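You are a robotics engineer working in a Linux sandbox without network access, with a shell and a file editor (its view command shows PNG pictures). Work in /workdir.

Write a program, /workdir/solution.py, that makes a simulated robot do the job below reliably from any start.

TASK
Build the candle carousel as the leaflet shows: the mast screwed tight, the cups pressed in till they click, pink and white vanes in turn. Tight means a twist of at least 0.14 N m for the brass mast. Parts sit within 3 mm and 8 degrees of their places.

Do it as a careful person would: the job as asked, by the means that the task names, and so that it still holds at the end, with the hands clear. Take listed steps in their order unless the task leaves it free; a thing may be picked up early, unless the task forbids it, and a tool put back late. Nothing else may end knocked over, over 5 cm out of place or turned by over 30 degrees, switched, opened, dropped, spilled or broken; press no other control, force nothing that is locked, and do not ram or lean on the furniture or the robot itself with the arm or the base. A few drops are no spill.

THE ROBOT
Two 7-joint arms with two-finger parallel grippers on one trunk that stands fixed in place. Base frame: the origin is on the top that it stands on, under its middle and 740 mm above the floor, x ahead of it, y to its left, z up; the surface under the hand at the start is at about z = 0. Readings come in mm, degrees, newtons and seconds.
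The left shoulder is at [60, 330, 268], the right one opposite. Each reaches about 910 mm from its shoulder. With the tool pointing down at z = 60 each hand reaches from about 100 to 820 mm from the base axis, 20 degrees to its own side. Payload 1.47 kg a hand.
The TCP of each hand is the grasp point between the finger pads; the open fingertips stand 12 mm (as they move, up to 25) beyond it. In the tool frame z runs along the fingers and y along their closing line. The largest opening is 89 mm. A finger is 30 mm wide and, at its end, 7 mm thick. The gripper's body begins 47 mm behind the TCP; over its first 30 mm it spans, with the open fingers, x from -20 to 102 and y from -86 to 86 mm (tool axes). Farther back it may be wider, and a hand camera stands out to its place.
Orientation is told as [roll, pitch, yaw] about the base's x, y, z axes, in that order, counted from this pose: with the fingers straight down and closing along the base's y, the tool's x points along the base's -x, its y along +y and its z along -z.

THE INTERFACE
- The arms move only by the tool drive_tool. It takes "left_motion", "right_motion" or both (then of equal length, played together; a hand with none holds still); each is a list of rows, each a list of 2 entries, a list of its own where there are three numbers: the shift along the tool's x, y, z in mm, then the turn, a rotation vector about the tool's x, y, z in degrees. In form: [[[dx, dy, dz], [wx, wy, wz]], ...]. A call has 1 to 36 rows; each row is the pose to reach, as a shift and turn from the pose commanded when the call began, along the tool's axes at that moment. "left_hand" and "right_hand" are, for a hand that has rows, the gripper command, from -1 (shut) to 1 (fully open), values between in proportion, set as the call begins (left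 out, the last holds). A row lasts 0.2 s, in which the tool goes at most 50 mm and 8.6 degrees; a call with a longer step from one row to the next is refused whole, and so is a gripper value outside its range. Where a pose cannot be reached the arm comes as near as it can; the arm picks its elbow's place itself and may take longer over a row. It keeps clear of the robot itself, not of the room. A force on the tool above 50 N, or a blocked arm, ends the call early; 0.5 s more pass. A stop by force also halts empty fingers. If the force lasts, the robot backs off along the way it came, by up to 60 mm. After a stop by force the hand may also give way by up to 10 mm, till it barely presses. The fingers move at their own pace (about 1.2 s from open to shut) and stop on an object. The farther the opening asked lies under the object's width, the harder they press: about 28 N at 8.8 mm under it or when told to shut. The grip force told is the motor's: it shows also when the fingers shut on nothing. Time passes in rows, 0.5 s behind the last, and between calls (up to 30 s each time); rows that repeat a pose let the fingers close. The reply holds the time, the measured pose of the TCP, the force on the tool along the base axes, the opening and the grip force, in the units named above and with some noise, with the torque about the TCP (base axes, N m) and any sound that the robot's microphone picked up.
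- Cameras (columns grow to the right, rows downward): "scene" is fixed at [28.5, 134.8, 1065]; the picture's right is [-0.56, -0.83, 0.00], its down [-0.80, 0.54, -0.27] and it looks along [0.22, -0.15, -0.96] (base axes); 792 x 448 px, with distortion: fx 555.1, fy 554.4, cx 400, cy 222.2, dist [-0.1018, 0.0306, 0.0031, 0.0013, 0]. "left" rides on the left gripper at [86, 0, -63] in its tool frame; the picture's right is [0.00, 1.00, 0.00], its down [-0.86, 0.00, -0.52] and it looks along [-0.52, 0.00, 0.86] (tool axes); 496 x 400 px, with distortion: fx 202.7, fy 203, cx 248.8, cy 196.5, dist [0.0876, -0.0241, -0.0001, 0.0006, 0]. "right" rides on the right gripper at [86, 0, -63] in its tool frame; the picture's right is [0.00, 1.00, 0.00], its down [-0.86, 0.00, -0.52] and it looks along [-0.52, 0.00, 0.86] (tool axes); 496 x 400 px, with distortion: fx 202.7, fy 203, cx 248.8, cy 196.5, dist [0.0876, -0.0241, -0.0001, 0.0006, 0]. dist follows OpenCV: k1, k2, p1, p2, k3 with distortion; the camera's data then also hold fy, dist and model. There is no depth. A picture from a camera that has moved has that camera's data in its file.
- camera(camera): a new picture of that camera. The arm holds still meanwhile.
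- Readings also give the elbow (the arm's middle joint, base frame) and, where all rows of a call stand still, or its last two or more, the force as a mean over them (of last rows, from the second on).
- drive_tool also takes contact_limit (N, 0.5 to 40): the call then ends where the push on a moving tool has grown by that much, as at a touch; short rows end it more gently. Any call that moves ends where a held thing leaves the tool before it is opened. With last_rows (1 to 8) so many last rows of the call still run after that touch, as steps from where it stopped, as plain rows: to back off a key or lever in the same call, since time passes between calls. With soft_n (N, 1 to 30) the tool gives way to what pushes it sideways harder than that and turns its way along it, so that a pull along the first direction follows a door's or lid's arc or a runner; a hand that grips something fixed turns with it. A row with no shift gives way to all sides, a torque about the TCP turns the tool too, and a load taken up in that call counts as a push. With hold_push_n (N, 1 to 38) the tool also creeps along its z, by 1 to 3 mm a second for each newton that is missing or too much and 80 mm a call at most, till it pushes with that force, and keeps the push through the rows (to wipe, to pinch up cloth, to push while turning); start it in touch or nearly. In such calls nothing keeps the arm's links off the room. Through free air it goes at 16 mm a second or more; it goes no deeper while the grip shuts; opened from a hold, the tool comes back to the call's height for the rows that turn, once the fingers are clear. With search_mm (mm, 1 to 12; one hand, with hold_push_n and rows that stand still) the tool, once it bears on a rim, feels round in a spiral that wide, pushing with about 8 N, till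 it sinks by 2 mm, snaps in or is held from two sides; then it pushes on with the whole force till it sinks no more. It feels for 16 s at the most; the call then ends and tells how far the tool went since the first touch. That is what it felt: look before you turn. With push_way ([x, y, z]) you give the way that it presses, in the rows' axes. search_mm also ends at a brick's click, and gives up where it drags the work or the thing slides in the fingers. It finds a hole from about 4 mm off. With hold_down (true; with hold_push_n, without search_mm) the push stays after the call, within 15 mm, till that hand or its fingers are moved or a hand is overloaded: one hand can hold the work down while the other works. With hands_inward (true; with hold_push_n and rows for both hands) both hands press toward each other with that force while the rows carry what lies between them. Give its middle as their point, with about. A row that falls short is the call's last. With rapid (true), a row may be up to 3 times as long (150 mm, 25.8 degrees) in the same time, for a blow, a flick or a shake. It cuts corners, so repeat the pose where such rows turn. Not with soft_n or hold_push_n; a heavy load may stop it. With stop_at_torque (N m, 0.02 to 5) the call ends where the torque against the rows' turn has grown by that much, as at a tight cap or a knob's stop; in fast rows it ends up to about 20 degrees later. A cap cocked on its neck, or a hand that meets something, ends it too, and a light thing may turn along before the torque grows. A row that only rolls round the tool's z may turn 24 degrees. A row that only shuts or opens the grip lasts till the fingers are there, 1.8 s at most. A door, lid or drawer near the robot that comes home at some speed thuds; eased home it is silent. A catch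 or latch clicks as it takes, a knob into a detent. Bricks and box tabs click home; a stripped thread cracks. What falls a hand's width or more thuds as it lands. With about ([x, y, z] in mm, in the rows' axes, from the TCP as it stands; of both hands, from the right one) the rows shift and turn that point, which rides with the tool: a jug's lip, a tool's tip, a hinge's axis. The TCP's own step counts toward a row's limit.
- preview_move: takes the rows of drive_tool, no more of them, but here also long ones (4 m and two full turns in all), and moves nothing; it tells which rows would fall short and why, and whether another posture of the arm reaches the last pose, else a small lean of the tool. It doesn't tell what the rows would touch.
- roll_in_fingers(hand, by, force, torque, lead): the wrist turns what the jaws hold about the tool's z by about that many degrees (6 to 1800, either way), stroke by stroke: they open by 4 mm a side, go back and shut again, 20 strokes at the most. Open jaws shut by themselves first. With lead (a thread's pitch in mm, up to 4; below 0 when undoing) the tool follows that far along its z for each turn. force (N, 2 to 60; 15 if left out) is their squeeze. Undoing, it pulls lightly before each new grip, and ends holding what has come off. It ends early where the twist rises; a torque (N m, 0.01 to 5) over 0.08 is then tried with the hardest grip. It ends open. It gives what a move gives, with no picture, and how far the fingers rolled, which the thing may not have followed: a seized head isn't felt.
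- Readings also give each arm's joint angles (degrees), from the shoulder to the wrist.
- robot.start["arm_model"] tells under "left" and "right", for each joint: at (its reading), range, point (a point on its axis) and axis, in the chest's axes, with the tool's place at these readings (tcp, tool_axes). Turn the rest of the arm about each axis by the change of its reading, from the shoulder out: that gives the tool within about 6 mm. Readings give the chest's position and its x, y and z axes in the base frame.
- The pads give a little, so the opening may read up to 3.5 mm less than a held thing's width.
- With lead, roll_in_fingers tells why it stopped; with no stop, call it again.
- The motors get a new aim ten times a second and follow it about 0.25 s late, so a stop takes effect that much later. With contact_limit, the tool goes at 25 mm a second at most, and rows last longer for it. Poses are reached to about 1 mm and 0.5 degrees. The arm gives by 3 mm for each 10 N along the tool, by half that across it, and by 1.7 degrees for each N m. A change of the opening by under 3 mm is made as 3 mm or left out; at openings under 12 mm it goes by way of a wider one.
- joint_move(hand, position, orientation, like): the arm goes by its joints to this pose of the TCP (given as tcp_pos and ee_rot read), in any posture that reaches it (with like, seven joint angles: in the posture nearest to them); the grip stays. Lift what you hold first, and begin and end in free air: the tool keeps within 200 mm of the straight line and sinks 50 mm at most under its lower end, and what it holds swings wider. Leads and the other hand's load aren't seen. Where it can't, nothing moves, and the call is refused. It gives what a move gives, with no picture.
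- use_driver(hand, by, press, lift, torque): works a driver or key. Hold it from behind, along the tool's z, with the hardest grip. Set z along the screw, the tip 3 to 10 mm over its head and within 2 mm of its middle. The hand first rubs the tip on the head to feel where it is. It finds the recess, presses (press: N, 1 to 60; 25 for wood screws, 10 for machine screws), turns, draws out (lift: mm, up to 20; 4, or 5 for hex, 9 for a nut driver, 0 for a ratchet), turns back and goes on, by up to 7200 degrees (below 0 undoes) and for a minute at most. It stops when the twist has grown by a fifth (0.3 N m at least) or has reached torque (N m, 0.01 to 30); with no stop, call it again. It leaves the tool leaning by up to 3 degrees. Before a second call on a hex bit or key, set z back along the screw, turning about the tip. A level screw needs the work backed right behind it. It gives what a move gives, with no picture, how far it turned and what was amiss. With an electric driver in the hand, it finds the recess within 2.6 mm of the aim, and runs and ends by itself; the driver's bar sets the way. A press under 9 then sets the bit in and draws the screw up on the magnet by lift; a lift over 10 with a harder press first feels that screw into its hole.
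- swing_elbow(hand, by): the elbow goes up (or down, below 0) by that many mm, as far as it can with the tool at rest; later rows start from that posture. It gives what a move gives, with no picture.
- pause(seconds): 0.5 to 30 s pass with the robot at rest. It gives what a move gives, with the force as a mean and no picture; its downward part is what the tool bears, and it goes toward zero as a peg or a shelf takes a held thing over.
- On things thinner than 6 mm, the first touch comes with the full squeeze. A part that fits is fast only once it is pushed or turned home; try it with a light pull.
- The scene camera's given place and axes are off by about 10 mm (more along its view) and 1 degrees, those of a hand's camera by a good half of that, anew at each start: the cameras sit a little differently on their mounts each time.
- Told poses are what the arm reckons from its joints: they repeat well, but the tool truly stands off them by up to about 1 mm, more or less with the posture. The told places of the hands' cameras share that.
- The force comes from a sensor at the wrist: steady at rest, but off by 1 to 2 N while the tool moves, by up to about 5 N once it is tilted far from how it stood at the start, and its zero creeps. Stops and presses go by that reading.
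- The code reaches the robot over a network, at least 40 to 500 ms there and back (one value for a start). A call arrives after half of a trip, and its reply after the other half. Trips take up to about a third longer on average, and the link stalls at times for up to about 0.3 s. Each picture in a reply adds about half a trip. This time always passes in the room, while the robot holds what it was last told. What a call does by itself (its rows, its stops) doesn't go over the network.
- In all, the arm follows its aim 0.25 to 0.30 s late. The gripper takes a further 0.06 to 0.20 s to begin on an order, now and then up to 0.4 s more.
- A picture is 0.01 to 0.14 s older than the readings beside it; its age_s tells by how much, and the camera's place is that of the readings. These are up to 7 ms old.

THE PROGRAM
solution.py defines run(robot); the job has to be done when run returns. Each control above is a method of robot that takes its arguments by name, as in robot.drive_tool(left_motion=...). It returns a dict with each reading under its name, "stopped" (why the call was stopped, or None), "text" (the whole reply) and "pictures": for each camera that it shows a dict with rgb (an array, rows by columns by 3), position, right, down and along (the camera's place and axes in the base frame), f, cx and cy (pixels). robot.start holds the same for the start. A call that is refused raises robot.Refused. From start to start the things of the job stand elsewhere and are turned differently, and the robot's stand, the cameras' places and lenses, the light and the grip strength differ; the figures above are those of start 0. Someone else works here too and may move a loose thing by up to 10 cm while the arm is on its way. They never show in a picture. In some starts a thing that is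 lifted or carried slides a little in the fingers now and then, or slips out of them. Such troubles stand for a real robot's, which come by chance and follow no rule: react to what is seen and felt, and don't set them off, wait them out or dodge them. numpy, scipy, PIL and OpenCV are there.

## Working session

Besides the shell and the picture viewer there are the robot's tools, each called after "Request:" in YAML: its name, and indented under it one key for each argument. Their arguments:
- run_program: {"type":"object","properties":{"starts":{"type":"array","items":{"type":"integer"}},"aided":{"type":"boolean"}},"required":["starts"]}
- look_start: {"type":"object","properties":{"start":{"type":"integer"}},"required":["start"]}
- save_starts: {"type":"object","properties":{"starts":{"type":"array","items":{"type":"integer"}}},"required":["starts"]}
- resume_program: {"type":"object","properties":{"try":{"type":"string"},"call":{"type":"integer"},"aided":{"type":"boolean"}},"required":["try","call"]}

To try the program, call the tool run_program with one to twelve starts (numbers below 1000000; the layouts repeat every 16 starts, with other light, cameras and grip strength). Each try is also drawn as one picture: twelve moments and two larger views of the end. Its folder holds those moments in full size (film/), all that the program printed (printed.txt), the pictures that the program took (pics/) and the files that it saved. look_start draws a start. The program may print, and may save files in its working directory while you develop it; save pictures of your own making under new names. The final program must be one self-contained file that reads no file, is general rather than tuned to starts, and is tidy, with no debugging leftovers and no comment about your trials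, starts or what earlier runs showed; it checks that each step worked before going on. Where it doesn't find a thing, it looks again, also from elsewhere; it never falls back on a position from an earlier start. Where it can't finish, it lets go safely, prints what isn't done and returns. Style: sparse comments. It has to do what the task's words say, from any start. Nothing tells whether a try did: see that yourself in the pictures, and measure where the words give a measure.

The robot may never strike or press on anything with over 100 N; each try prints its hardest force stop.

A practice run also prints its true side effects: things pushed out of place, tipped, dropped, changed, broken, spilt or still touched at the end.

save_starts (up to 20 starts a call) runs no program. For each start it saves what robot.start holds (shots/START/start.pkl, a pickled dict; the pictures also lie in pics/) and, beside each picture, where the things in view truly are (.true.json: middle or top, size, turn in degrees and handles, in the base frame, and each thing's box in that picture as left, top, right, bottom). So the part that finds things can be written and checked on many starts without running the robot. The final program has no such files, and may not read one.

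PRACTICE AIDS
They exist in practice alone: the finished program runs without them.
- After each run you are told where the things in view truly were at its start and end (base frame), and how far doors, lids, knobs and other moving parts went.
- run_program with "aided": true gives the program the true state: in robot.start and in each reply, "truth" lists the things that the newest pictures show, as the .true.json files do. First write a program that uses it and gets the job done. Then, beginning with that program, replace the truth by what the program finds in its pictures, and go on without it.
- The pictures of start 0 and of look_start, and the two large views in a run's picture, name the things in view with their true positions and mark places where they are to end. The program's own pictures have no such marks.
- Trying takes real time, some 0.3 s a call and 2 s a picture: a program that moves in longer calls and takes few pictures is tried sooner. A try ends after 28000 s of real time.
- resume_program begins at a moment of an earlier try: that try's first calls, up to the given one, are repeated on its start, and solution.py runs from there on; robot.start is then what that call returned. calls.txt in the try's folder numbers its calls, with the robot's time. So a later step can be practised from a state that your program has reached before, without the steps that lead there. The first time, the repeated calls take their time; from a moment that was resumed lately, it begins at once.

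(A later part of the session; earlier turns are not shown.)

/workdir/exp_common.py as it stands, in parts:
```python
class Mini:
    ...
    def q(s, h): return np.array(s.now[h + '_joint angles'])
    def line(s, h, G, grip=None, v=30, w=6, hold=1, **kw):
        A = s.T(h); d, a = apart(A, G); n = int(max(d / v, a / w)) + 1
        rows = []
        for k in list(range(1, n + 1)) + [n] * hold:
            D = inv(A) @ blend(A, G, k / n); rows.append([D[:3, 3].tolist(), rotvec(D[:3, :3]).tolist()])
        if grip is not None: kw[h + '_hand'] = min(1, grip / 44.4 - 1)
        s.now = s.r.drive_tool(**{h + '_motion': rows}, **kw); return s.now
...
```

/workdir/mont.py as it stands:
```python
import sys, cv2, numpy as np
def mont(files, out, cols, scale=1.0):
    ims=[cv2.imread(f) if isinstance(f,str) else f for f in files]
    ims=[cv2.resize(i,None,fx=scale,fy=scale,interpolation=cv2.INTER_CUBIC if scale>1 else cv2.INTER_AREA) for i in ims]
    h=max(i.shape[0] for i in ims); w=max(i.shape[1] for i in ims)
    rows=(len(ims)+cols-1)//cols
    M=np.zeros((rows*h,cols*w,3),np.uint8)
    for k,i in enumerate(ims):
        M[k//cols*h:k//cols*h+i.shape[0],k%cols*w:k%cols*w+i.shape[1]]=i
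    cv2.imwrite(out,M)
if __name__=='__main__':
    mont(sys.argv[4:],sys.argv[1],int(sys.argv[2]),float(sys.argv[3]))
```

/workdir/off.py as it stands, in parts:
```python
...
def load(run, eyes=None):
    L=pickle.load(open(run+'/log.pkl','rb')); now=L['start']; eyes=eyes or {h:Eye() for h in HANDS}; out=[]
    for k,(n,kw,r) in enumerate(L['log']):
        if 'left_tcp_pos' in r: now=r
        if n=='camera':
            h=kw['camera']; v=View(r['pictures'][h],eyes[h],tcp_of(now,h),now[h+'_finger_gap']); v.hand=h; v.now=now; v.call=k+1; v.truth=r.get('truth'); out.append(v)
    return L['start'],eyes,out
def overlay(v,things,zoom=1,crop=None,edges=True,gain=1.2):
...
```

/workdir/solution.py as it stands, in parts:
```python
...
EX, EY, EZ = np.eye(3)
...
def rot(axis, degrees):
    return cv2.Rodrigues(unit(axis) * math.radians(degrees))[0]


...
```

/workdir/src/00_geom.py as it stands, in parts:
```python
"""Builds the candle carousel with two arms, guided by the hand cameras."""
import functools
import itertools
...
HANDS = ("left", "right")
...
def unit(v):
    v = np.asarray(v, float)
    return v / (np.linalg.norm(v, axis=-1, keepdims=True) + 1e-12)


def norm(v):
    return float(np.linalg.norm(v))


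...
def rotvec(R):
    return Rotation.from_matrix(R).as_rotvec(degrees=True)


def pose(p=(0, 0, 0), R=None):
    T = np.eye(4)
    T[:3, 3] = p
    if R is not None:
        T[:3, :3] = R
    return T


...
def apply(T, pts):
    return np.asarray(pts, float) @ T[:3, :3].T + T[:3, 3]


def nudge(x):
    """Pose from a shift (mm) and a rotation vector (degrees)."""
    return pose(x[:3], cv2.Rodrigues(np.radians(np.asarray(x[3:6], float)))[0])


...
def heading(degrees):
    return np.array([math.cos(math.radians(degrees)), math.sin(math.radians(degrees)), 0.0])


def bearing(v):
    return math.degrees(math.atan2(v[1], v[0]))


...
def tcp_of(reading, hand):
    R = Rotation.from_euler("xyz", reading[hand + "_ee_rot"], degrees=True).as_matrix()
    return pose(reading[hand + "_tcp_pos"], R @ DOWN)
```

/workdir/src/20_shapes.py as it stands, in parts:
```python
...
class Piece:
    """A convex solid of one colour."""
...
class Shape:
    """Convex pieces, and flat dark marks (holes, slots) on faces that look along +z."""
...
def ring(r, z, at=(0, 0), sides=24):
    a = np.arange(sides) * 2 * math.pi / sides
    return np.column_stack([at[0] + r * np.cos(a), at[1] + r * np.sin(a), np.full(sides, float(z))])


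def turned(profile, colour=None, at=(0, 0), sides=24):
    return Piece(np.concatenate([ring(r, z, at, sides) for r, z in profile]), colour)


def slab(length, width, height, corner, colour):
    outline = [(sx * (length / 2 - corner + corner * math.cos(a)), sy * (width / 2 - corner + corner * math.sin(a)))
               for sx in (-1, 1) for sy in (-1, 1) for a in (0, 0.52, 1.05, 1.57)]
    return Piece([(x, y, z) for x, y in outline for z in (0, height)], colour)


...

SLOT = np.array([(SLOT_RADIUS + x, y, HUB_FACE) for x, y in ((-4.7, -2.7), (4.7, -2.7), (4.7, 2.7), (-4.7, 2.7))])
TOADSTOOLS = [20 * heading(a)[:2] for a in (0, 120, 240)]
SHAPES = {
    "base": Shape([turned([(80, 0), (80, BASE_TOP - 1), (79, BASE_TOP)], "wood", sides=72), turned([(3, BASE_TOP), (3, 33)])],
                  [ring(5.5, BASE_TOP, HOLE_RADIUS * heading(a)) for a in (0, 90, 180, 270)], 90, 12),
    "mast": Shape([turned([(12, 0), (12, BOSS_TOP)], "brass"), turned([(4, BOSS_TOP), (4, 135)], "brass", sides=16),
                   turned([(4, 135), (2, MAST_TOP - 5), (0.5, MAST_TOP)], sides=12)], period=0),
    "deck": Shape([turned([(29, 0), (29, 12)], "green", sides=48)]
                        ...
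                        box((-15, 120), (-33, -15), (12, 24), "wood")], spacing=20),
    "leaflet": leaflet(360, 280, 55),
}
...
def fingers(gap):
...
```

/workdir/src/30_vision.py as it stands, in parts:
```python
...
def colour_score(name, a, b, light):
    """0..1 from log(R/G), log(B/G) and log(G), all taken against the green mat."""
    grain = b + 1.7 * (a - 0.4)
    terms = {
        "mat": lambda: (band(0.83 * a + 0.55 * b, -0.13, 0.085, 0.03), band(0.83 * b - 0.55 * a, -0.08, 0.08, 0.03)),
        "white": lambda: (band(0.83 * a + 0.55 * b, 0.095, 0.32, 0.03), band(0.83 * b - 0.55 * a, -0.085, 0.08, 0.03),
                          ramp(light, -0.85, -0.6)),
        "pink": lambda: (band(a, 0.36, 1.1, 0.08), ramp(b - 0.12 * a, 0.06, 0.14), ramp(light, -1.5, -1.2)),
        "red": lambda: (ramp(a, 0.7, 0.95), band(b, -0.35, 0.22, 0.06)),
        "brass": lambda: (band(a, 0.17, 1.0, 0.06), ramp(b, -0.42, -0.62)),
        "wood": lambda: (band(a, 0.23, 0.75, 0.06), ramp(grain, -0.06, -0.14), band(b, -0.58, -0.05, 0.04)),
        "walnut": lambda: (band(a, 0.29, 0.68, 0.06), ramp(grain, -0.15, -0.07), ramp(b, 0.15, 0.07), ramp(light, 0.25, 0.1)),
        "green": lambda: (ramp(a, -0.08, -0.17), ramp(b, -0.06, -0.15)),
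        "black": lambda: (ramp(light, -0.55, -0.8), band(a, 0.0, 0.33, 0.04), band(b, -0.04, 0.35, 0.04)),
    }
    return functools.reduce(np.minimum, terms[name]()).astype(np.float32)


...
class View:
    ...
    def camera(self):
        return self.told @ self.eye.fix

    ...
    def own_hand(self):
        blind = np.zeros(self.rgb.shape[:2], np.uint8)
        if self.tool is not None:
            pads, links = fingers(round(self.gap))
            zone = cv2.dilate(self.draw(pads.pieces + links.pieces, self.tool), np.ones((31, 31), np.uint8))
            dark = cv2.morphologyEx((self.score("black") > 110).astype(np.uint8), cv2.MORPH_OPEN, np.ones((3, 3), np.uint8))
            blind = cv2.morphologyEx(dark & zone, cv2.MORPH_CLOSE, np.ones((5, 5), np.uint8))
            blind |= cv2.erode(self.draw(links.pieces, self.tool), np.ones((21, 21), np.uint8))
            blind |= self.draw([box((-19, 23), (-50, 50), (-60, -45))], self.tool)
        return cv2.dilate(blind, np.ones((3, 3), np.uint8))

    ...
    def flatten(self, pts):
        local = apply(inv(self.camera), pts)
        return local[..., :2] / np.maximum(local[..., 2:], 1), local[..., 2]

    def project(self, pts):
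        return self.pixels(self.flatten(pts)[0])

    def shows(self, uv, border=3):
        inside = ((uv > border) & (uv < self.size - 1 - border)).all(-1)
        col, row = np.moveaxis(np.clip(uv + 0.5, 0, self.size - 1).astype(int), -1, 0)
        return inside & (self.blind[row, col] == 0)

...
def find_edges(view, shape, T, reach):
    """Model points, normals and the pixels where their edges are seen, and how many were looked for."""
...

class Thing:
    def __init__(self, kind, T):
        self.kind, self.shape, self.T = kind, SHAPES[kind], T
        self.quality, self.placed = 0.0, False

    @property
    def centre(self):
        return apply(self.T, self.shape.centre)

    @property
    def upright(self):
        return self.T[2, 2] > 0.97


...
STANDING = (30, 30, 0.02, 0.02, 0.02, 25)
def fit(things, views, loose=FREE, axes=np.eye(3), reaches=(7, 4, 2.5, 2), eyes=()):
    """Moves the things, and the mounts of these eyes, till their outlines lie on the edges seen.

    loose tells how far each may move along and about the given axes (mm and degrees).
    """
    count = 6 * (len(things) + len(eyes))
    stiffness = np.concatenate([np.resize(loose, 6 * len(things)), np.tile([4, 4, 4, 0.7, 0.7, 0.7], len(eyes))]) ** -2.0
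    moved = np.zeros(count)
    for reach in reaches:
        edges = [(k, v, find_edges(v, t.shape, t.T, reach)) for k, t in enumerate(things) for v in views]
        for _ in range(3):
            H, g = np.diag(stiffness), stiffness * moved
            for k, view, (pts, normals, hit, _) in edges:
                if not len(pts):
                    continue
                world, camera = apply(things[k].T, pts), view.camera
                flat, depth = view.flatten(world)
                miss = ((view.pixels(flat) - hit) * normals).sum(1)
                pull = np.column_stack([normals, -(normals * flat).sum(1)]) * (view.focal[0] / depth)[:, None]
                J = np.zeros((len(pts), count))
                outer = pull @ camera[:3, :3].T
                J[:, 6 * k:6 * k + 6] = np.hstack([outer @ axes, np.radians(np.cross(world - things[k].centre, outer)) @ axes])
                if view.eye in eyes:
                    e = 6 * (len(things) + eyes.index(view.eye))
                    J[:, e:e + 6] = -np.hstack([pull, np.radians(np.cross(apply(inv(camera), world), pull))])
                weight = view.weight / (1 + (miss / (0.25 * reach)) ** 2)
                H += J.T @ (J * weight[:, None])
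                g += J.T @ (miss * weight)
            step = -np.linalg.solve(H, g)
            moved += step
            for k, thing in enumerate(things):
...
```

View /workdir/v/a.png

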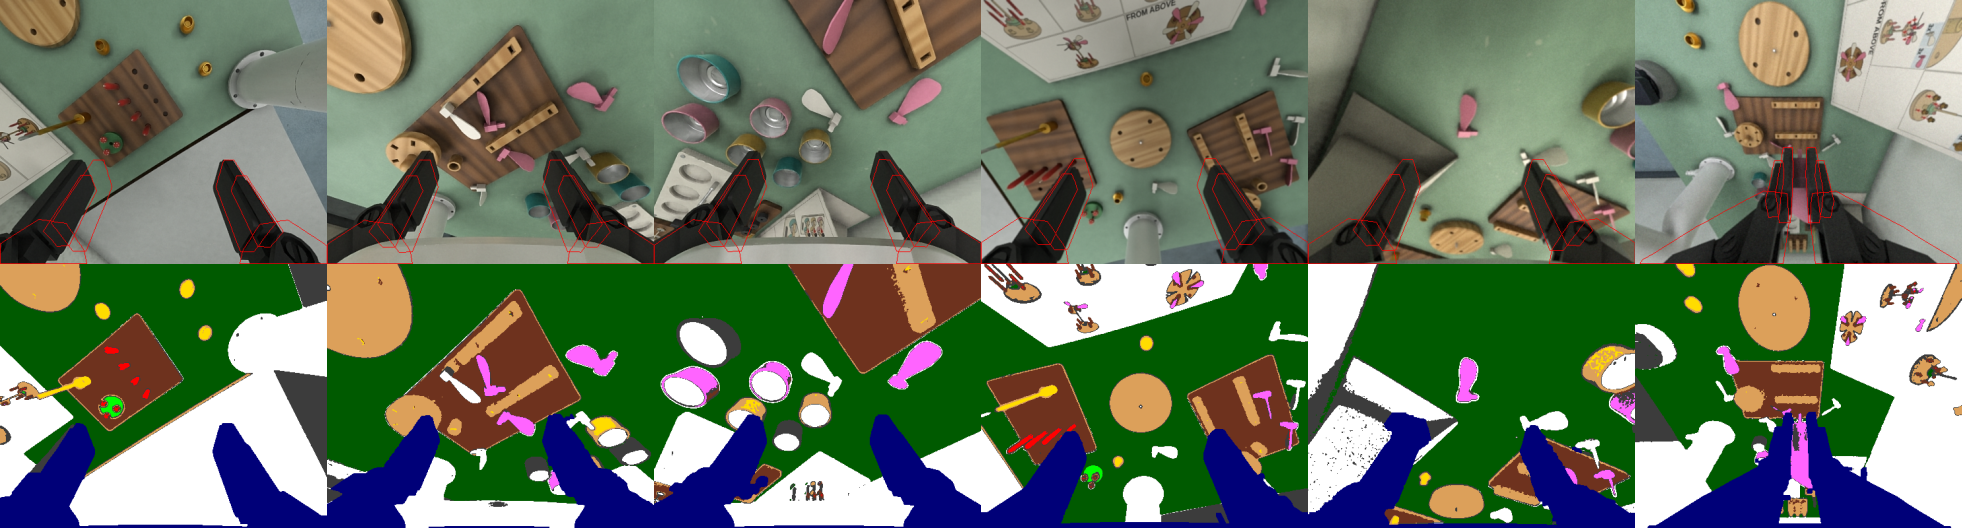

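```bash
cd /workdir; python3 - <<'E'
import re
s=open('src/30_vision.py').read()
s=s.replace("grain = b + 1.7 * (a - 0.4)","grain = b + 1.7 * (a - 0.4) - 0.2 * (light + 0.3)")
s=s.replace("box((-19, 23), (-50, 50), (-60, -45))","box((-19, 30), (-52, 52), (-60, -44))")
open('src/30_vision.py','w').write(s)
E
cat > shapefit.py <<'E'
from scipy.optimize import least_squares
def undist(v,uv):
    K=np.array([[v.focal[0],0,v.middle[0]],[0,v.focal[1],v.middle[1]],[0,0,1]])
    return cv2.undistortPoints(uv.reshape(-1,1,2),K,v.dist)[:,0]
def hull_d(v,verts,T,pts):
    f,d=v.flatten(apply(T,verts)); o=cv2.convexHull(f.astype(np.float32),returnPoints=False)[:,0]; c=f[o]; n=unit((np.roll(c,-1,0)-c)[:,::-1]*[1,-1])
    return (pts@n.T-(c*n).sum(1)).max(1)*v.focal[0]
def shapefit(build,par,groups,loose,rounds=(5,3,2),sig=3.0):
    """groups: list of (thing, views); build(par)->Shape"""
    names=list(par); x0=np.array([par[k] for k in names],float); x=x0.copy()
    free=[i for i in range(6) if loose[i]>0.1]
    for reach in rounds:
        S=build(dict(zip(names,x))); obs=[]
        for gi,(t,vs) in enumerate(groups):
            t.shape=S; fit([t],vs,loose,reaches=(reach,reach))
            for v in vs:
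                p,n,h,c=find_edges(v,S,t.T,reach)
                if len(p)<5: continue
                f=undist(v,h); loops=[q.vertices for q in S.pieces]+list(S.marks)
                f0=v.flatten(apply(t.T,p))[0]
                which=np.argmin([abs(hull_d(v,l,t.T,f0)) for l in loops],0)
                obs+=[(gi,v,k,f[which==k]) for k in set(which)]
        n=len(x)
        def res(z):
            S=build(dict(zip(names,z[:n]))); loops=[q.vertices for q in S.pieces]+list(S.marks); Ts=[]
            for gi,(t,_) in enumerate(groups):
                d=np.zeros(6); d[free]=z[n+gi*len(free):n+(gi+1)*len(free)]
                Ts.append(pose(t.centre)@nudge(d)@pose(-t.centre)@t.T)
            res.Ts=Ts
            return np.concatenate([hull_d(v,loops[k],Ts[gi],f) for gi,v,k,f in obs]+[(z[:n]-x0)/sig/3,z[n:]/50])
        r=least_squares(res,np.r_[x,np.zeros(len(free)*len(groups))],loss='cauchy',f_scale=reach/4,diff_step=None,max_nfev=8,x_scale=1.0)
        e=res(r.x); x=r.x[:n]
        for (t,_),T in zip(groups,res.Ts): t.T=T
        print(reach,len(e),'med',np.median(abs(e)).round(3),dict(zip(names,x.round(2).tolist())))
    S=build(dict(zip(names,x)))
    for t,_ in groups: t.shape=S
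    return dict(zip(names,x))
def truth_of(st,name): return [t for t in st['truth'] if t['name']==name]
def visible(t,vs,maxd=600):
    return [v for v in vs if v.shows(v.project(t.centre),20) and norm(v.camera[:3,3]-t.centre)<maxd]
E
cat > t1.py <<'E'
exec(open('off.py').read()); exec(open('shapefit.py').read())
D={}
for s in (3,9,12,14):
    st,eyes,V=load(f'runs/007_start{s}'); D[s]=(st,eyes,V)
    b=truth_of(st,'carousel base')[0]; base=Thing('base',pose([*b['centre'][:2],0],rot(EZ,b['yaw']+45)))
    m=truth_of(st,'brass mast')[0]; R=rot(EZ,m['yaw']+90)
    ct=Thing('candle tray',pose(np.array([*m['centre'][:2],0])+R@[-75,57,0],R))
    fit([base,ct],V,STANDING,reaches=(14,9,6,4,3),eyes=list(eyes.values()))
    print(s,b['centre'],b['yaw'],base.centre,bearing(base.T[:3,0])-45,base.quality,ct.quality,[np.r_[e.fix[:3,3],rotvec(e.fix[:3,:3])] for e in eyes.values()])
    D[s]+=(base,ct)
def bb(p): return Shape([turned([(p['r'],0),(p['r'],p['h']-1),(p['r']-1,p['h'])],'wood',sides=72), turned([(3,18),(3,33)])],[ring(p['hr'],p['h'],p['R']*heading(a)) for a in (0,90,180,270)],90,12)
shapefit(bb,dict(r=80,h=18,hr=5.5,R=58),[(d[3],visible(d[3],d[2])) for d in D.values()],STANDING)
shapefit(lambda p:Shape([slab(p['l'],p['w'],p['h'],p['c'],'walnut')]),dict(l=250,w=180,h=12,c=8),[(d[4],visible(d[4],d[2])) for d in D.values()],STANDING)
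ims=[]
for s,d in D.items(): ims+=[overlay(v,d[3:5]) for v in visible(d[3],d[2])[:2]]
mont(ims,'v/a.png',4)
E
time python3 t1.py
```

```text
3 [413.0, 22.0, 17.0] -175.0 [413.17  23.27  16.51] -174.62169458447968 0.7817337844969531 0.6281477790917855 [array([ 2.38,  3.93,  0.48, -0.03,  0.16, -0.15]), array([ 2.4 , -0.79, 13.97, -0.3 ,  0.62, -0.21])]
9 [359.0, 253.0, 17.0] -84.0 [359.6  253.34  16.51] -84.20330350577532 0.8210825682856904 0.6173359153230831 [array([ 0.18, -4.31, 13.89, -0.41,  0.17,  0.23]), array([ 3.24, -2.73, -2.3 ,  0.17,  0.16, -0.01])]
12 [381.0, -48.0, 17.0] -105.0 [381.61 -47.1   16.53] -104.96830735979742 0.8405889495186355 0.6253955355592661 [array([ 2.5 , -9.73,  0.71, -0.6 , -0.16, -0.22]), array([-1.53,  0.58, 10.23, -0.29,  0.21,  0.49])]
14 [360.0, -55.0, 17.0] -89.0 [359.69 -53.64  16.51] -89.38625649230832 0.8195630164410085 0.6506575798153943 [array([ 3.51,  5.08, 16.7 , -0.05,  0.71, -0.17]), array([ 1.41,  5.96, -2.26, -0.04, -0.36, -0.01])]
5 7836 med 0.318 {'r': 79.31, 'h': 18.54, 'hr': 5.35, 'R': 58.13}
3 7739 med 0.314 {'r': 79.3, 'h': 18.55, 'hr': 5.34, 'R': 58.13}
2 7725 med 0.304 {'r': 79.28, 'h': 18.57, 'hr': 5.33, 'R': 58.14}
5 5047 med 0.413 {'l': 253.58, 'w': 181.13, 'h': 10.23, 'c': 7.41}
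3 5046 med 0.384 {'l': 253.7, 'w': 181.52, 'h': 10.07, 'c': 7.77}
2 5026 med 0.355 {'l': 253.95, 'w': 182.05, 'h': 9.81, 'c': 7.98}
real	0m8.772s
user	0m10.578s
sys	0m0.573s
```

```bash
cd /workdir; sed -i 's/np.tile(\[4, 4, 4, 0.7, 0.7, 0.7\]/np.tile([6, 6, 12, 0.7, 0.7, 0.7]/' src/30_vision.py; sed -i '/^def bb/,$d' t1.py; cat >> t1.py <<'E'
E
cat > t2.py <<'E'
exec(open('t1.py').read())
ims=[]
for s,k in ((14,5),(14,13),(3,0),(9,13)):
    v=D[s][2][k]; z=3
    im=(255*(v.rgb[...,::-1]/255.)**(1/1.8)).astype(np.uint8); im=cv2.resize(im,None,fx=z,fy=z,interpolation=cv2.INTER_CUBIC)
    p,l=fingers(round(v.gap))
    for q in p.pieces:
        for a,b in itertools.combinations(q.vertices,2):
            if (abs(a-b)>1e-6).sum()==1:
                u=(v.project(apply(v.tool,np.array([a,b])))+.5)*z-.5; cv2.line(im,tuple(u[0].round().astype(int)),tuple(u[1].round().astype(int)),(0,0,255),1)
    ims.append(im[190*z:,20*z:476*z][:, :228*z] if len(ims)%2==0 else im[190*z:,20*z:476*z][:, 228*z:])
mont(ims,'v/a.png',2,.8)
E
python3 t2.py >/dev/null
```

```text
(no output)
```

View /workdir/v/a.png

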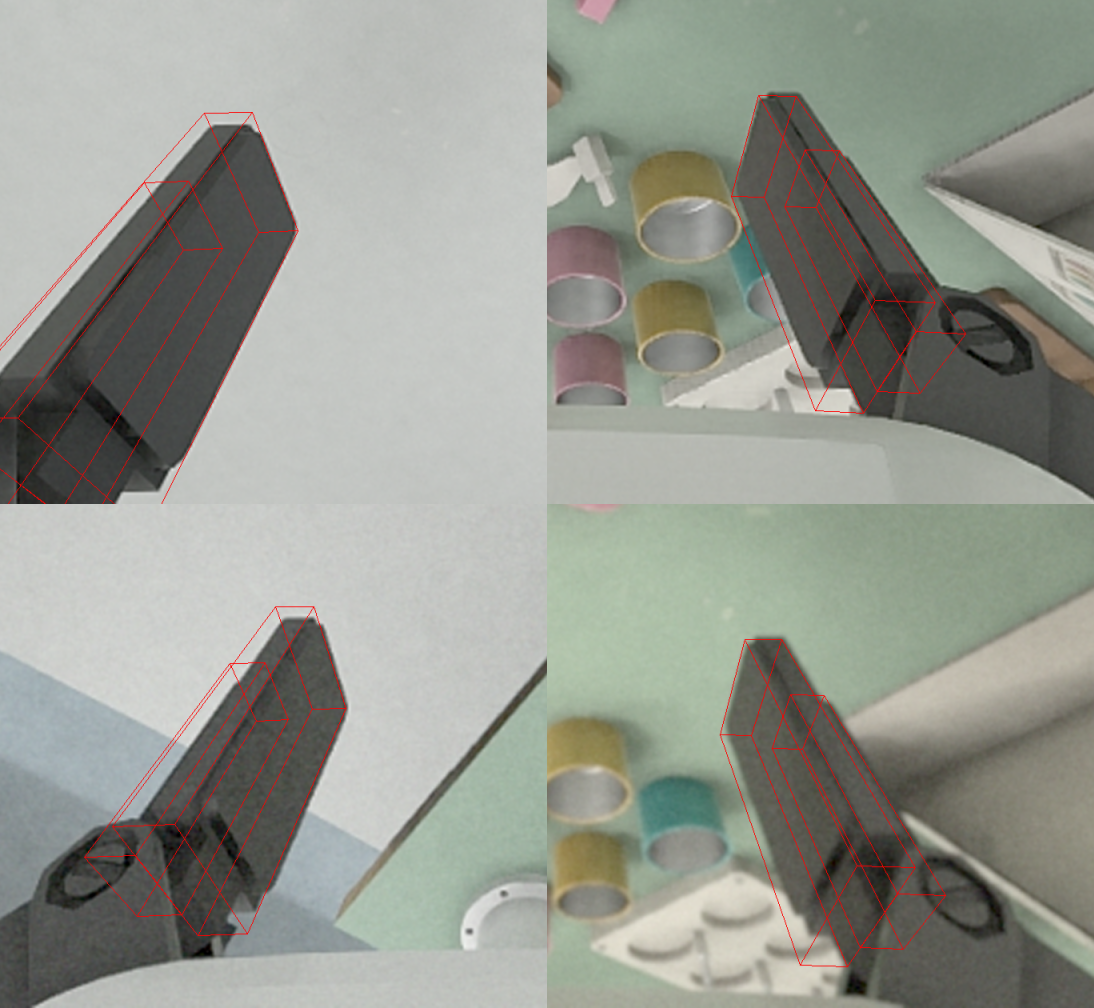

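```bash
cd /workdir; python3 - <<'E'
s=open('src/30_vision.py').read()
s=s.replace('''        edges = [(k, v, find_edges(v, t.shape, t.T, reach)) for k, t in enumerate(things) for v in views]
''','''        edges = [(k, v, find_edges(v, t.shape, t.T, reach)) for k, t in enumerate(things) for v in views]
        edges += [(None, v, pad_edges(v, reach)) for v in views if v.eye in eyes and v.gap > 88]
''')
s=s.replace("world, camera = apply(things[k].T, pts), view.camera","world, camera = apply(view.tool if k is None else things[k].T, pts), view.camera")
s=s.replace('''                outer = pull @ camera[:3, :3].T
                J[:, 6 * k:6 * k + 6] = np.hstack([outer @ axes, np.radians(np.cross(world - things[k].centre, outer)) @ axes])
''','''                if k is not None:
                    outer = pull @ camera[:3, :3].T
                    J[:, 6 * k:6 * k + 6] = np.hstack([outer @ axes, np.radians(np.cross(world - things[k].centre, outer)) @ axes])
''')
s=s.replace('''class Thing:
''','''def pad_edges(view, reach):
    """The edges of the hand's own open fingers."""
    bare = copy.copy(view)
    bare.blind = np.zeros_like(view.blind)
    pts, normals, hit, count = find_edges(bare, SHAPES["pads"], view.tool, reach)
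    free = pts[:, 2] > -19
    return pts[free], normals[free], hit[free], count


class Thing:
''')
open('src/30_vision.py','w').write(s)
s=open('src/20_shapes.py').read()
s=s.replace('''SLOT = np''','''def pads(half=15.0, inner=44.4, outer=51.5, tip=12.0, cut=2.0):
    side = [(half, -40), (half, tip - cut), (half - cut, tip)]
    return Shape([Piece([(a * x, b * y, z) for x, z in side for a in (-1, 1) for y in (inner, outer)], "black") for b in (-1, 1)])


SLOT = np''').replace('''    "leaflet": leaflet''','''    "pads": pads(),
    "leaflet": leaflet''')
open('src/20_shapes.py','w').write(s)
E
sed -i 's/^import functools/import copy\nimport functools/' src/00_geom.py
cat > t2.py <<'E'
exec(open('t1.py').read())
# pad dims: fit with scene-only calibrations averaged over 8 cameras, then jointly
def padfit():
    obs=[]
    for s,d in D.items():
        for h in HANDS:
            for v in [v for v in d[2] if v.hand==h][:4]:
                p,n,hit,c=pad_edges(v,4); obs.append((v,undist(v,hit),p[:,1]>0))
    def res(x):
        S=pads(*x); return np.concatenate([np.where(side,hull_d(v,S.pieces[1].vertices,v.tool,f),hull_d(v,S.pieces[0].vertices,v.tool,f)) for v,f,side in obs])
    r=least_squares(res,[15,44.4,51.5,12,2],loss='cauchy',f_scale=.7); print(r.x,np.median(abs(r.fun))); SHAPES['pads']=pads(*r.x)
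for it in range(4):
    padfit()
    for s,d in D.items(): fit(list(d[3:5]),d[2],STANDING,reaches=(4,3),eyes=list(d[1].values()))
for s,d in D.items():
    print(s,d[3].centre,d[3].quality,[np.r_[e.fix[:3,3],rotvec(e.fix[:3,:3])] for e in d[1].values()])
    for h in HANDS:
        e=d[1][h]; keep=e.fix; e.fix=np.eye(4); v=View(d[0]['pictures'][h],e,tcp_of(d[0],h),88.8)
        fit([],[v],reaches=(30,30,15,8,4,2),eyes=[e]); print('    fingers only',np.r_[e.fix[:3,3],rotvec(e.fix[:3,:3])]); e.fix=keep
E
python3 t2.py
```

```text
3 [413.0, 22.0, 17.0] -175.0 [414.11  23.94  16.55] -174.51397076497472 0.7310453028195498 0.5802948562545991 [array([ 3.57,  2.23, -1.28, -0.3 ,  0.05, -0.36]), array([ 2.01,  2.24, 12.55,  0.2 ,  0.67, -0.05])]
9 [359.0, 253.0, 17.0] -84.0 [360.11 253.56  16.53] -84.28641870515307 0.7820726608146591 0.5482951839543867 [array([-0.3 , -0.73, 11.16,  0.09,  0.28,  0.45]), array([ 2.28, -0.51, -2.7 ,  0.44,  0.22,  0.13])]
12 [381.0, -48.0, 17.0] -105.0 [381.41 -47.37  16.58] -104.78312839535528 0.7224240080253742 0.5914322582050063 [array([ 0.84, -5.79, -0.73, -0.09,  0.06, -0.09]), array([-1.78,  2.93, 10.71,  0.07,  0.22,  0.47])]
14 [360.0, -55.0, 17.0] -89.0 [359.76 -54.32  16.53] -89.69601989286116 0.7629684012913026 0.5551503911263348 [array([ 6.62,  3.02, 12.82, -0.31,  0.24, -0.17]), array([ 0.97,  8.24, -1.43,  0.23, -0.33,  0.12])]
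[14.8  44.2  51.73 11.74  0.83] 0.6681073263247002
[15.17 44.37 51.46 12.21  1.59] 0.6695821369662458
[15.   44.3  51.62 12.24  1.26] 0.662253422178602
[15.   44.31 51.63 12.39  1.28] 0.6717924602045972
3 [413.79  23.62  16.7 ] 0.7742105676800424 [array([ 3.71,  1.98, -0.95, -0.3 ,  0.03, -0.29]), array([ 1.99,  1.73, 13.08,  0.11,  0.67, -0.09])]
    fingers only [ 5.44  2.32 -3.16  0.41 -0.15 -0.01]
    fingers only [ 1.2   2.27 12.48  0.48  0.96 -0.3 ]
9 [359.72 253.27  16.62] 0.8097688278591993 [array([-0.25, -1.34, 11.67,  0.  ,  0.29,  0.45]), array([ 2.21, -0.94, -2.09,  0.4 ,  0.22,  0.07])]
    fingers only [ 0.18  0.97 11.02  0.99  0.49  0.59]
    fingers only [ 2.38 -0.26 -2.45  0.8   0.12 -0.06]
12 [381.32 -47.63  16.84] 0.7735162007284253 [array([ 0.88, -6.05, -0.48, -0.1 ,  0.05, -0.09]), array([-1.8 ,  2.54, 11.15,  0.01,  0.22,  0.45])]
    fingers only [ 2.26 -5.4  -2.44  0.68 -0.11 -0.03]
    fingers only [-0.79  3.24 10.65  0.56 -0.22  0.66]
14 [359.78 -54.6   16.6 ] 0.7875063425928385 [array([ 6.49,  2.45, 13.39, -0.41,  0.32, -0.19]), array([ 0.95,  7.73, -0.91,  0.17, -0.32,  0.12])]
    fingers only [ 6.09  3.88 13.17  0.06  0.74 -0.18]
    fingers only [ 1.09  8.51 -1.14  0.69 -0.04  0.06]
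```

```bash
cd /workdir && ls && wc -l src/*.py *.py && cat src/00_geom.py src/10_kin.py
```

```text
ba_test.py
colstat.py
dev.py
exp.py
exp_common.py
mk.sh
mont.py
off.py
pics
rect.py
runs
shapefit.py
shots
show.py
solution.py
src
start0
t1.py
t2.py
tab.py
v
  108 src/00_geom.py
   90 src/10_kin.py
  148 src/20_shapes.py
  273 src/30_vision.py
   36 ba_test.py
   41 colstat.py
   26 dev.py
   36 exp.py
   32 exp_common.py
   12 mont.py
   34 off.py
   28 rect.py
   40 shapefit.py
    9 show.py
  291 solution.py
   10 t1.py
   19 t2.py
   14 tab.py
 1247 total
"""Builds the candle carousel with two arms, guided by the hand cameras."""
import copy
import functools
import itertools
import math

import cv2
import numpy as np
from scipy import ndimage
from scipy.spatial import ConvexHull
from scipy.spatial.transform import Rotation

HANDS = ("left", "right")
DOWN = np.diag([-1.0, 1.0, -1.0])
EX, EY, EZ = np.eye(3)


# ---------------------------------------------------------------- geometry

def unit(v):
    v = np.asarray(v, float)
    return v / (np.linalg.norm(v, axis=-1, keepdims=True) + 1e-12)


def norm(v):
    return float(np.linalg.norm(v))


def rot(axis, degrees):
    return cv2.Rodrigues(unit(axis) * math.radians(degrees))[0]


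def rotvec(R):
    return Rotation.from_matrix(R).as_rotvec(degrees=True)


def pose(p=(0, 0, 0), R=None):
    T = np.eye(4)
    T[:3, 3] = p
    if R is not None:
        T[:3, :3] = R
    return T


def inv(T):
    return pose(-T[:3, :3].T @ T[:3, 3], T[:3, :3].T)


def apply(T, pts):
    return np.asarray(pts, float) @ T[:3, :3].T + T[:3, 3]


def nudge(x):
    """Pose from a shift (mm) and a rotation vector (degrees)."""
    return pose(x[:3], cv2.Rodrigues(np.radians(np.asarray(x[3:6], float)))[0])


def shifted(T, d):
    return pose(T[:3, 3] + np.asarray(d, float), T[:3, :3])


def apart(A, B):
    return norm(A[:3, 3] - B[:3, 3]), norm(rotvec(A[:3, :3].T @ B[:3, :3]))


def blend(A, B, s):
    w = np.radians(rotvec(A[:3, :3].T @ B[:3, :3]))
    return pose(A[:3, 3] + s * (B[:3, 3] - A[:3, 3]), A[:3, :3] @ cv2.Rodrigues(w * s)[0])


def frame(z, y):
    z = unit(z)
    y = unit(np.asarray(y, float) - np.dot(y, z) * z)
    return np.column_stack([np.cross(y, z), y, z])


def turn_onto(a, b):
    axis = np.cross(unit(a), unit(b))
    angle = math.degrees(math.atan2(norm(axis), np.dot(unit(a), unit(b))))
    if norm(axis) < 1e-9:
        axis = np.cross(a, EX if abs(unit(a)[0]) < 0.9 else EY)
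    return rot(axis, angle)


def angle_between(a, b):
    return math.degrees(math.acos(np.clip(np.dot(unit(a), unit(b)), -1, 1)))


def heading(degrees):
    return np.array([math.cos(math.radians(degrees)), math.sin(math.radians(degrees)), 0.0])


def bearing(v):
    return math.degrees(math.atan2(v[1], v[0]))


def wrap(a, period=360.0):
    return (a + period / 2) % period - period / 2


def tool_down(yaw, pitch=0.0):
    """Tool axes; a pitch above 0 swings the camera's view toward straight down."""
    return rot(EZ, yaw) @ rot(EY, pitch) @ DOWN


def tcp_of(reading, hand):
    R = Rotation.from_euler("xyz", reading[hand + "_ee_rot"], degrees=True).as_matrix()
    return pose(reading[hand + "_tcp_pos"], R @ DOWN)


# ---------------------------------------------------------------- arm kinematics

class Chain:
    """Kinematics of one arm; every method works on a batch of postures."""

    def __init__(self, start, hand):
        model = start["arm_model"][hand]
        chest = pose(start["chest position"], np.array(start["chest axes"]).T)
        self.zero = np.array(model["at"], float)
        self.low, self.high = np.array(model["range"], float).T
        self.points = apply(chest, model["point"])
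        self.axes = unit(np.array(model["axis"]) @ chest[:3, :3].T)
        self.tool = tcp_of(start, hand)
        self.shoulder = self.points[0]
        self.skew = np.array([np.cross(np.eye(3), a) for a in self.axes])

    def forward(self, q):
        """Tool poses, and the joints' places and axes."""
        turn = np.radians(np.atleast_2d(q) - self.zero)
        n = len(turn)
        R, t = np.tile(np.eye(3), (n, 1, 1)), np.zeros((n, 3))
        places, axes = np.empty((n, 7, 3)), np.empty((n, 7, 3))
        for i, (K, p) in enumerate(zip(self.skew, self.points)):
            places[:, i], axes[:, i] = R @ p + t, R @ self.axes[i]
            a = turn[:, i, None, None]
            R = R @ (np.eye(3) + np.sin(a) * K + (1 - np.cos(a)) * (K @ K))
            t = places[:, i] - R @ p
        T = np.tile(np.eye(4), (n, 1, 1))
        T[:, :3, :3], T[:, :3, 3] = R @ self.tool[:3, :3], R @ self.tool[:3, 3] + t
        return T, places, axes

    def margin(self, q):
        return np.minimum(q - self.low, self.high - q).min(-1)

    def refine(self, goals, q, steps=40, relax=1.0):
        """Damped least squares; the spare joint eases toward an upright elbow, off the limits."""
        q = np.array(q, float)
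        upright = np.array([0, 0, 1.0, 0, 0.1, 0, 0])
        for step in range(steps + 1):
            T, places, axes = self.forward(q)
            spin = Rotation.from_matrix(goals[:, :3, :3] @ T[:, :3, :3].transpose(0, 2, 1))
            error = np.hstack([(goals[:, :3, 3] - T[:, :3, 3]) / 300, spin.as_rotvec()])
            if step == steps:
                return q, np.abs(error).max(1) < 0.003
            J = np.concatenate([np.cross(axes, T[:, None, :3, 3] - places) / 300, axes], 2)
            pinv = J @ np.linalg.inv(J.transpose(0, 2, 1) @ J + 1e-3 * np.eye(6))
            move = (pinv @ error[..., None])[..., 0]
            if step < steps - 6:
                edge = np.maximum(self.low + 35 - q, 0) - np.maximum(q - self.high + 35, 0)
                wish = relax * np.radians(1.5 * edge - 0.3 * upright * q)
                move += wish - (pinv @ (J.transpose(0, 2, 1) @ wish[..., None]))[..., 0]
            move *= np.minimum(1, 0.5 / (np.abs(move).max(1, keepdims=True) + 1e-9))
            q = np.clip(q + np.degrees(move), self.low + 1, self.high - 1)

    def seeds(self, goal):
        wrist = goal[:3, 3] - 200 * goal[:3, 2]
        swing = np.clip(bearing(wrist - self.shoulder) * np.sign(self.axes[0][2]), -150, 150)
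        bends = [(0, 70)] if goal[2, 2] < -0.9 else [(0, 70), (80, 60), (-80, 60), (0, -30), (150, 40), (-150, 40)]
        return [[swing, -10, 0, 115, a, b, c] for a, b in bends for c in (-115, 0, 115)]

    def postures(self, goals):
        """For each goal, the postures that reach it, the easiest first."""
        seeds = [self.seeds(g) for g in goals]
        owner = np.repeat(np.arange(len(goals)), [len(s) for s in seeds])
        q, ok = self.refine(np.array(goals)[owner], np.concatenate(seeds))
        cost = self.strain(q)
        found = [[] for _ in goals]
        for i in np.argsort(cost):
            if ok[i] and all(np.abs(q[i] - other).max() > 20 for other in found[owner[i]]):
                found[owner[i]].append(q[i])
        return found

    def strain(self, q):
        q = np.atleast_2d(q)
        near = np.maximum(30 - np.minimum(q - self.low, self.high - q), 0) * [1, 1, 1, 0.4, 1, 1, 1]
        straight = np.maximum(50 - q[:, 3], 0) + 0.5 * np.maximum(15 - np.abs(q[:, 5]), 0)
        return (near ** 2).sum(1) / 100 + straight ** 2 / 100 + (q[:, 2] / 45) ** 2 + (q[:, 4] / 100) ** 2

    def follow(self, q, path):
        """Postures along a list of poses, or None where the arm cannot stay on it."""
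        out = []
        for T in path:
            nxt, ok = self.refine(T[None], [q], steps=8, relax=0.1)
            if not ok[0] or np.abs(nxt[0] - q).max() > 35:
                return None
            q = nxt[0]
            out.append(q)
        return np.array(out)
```

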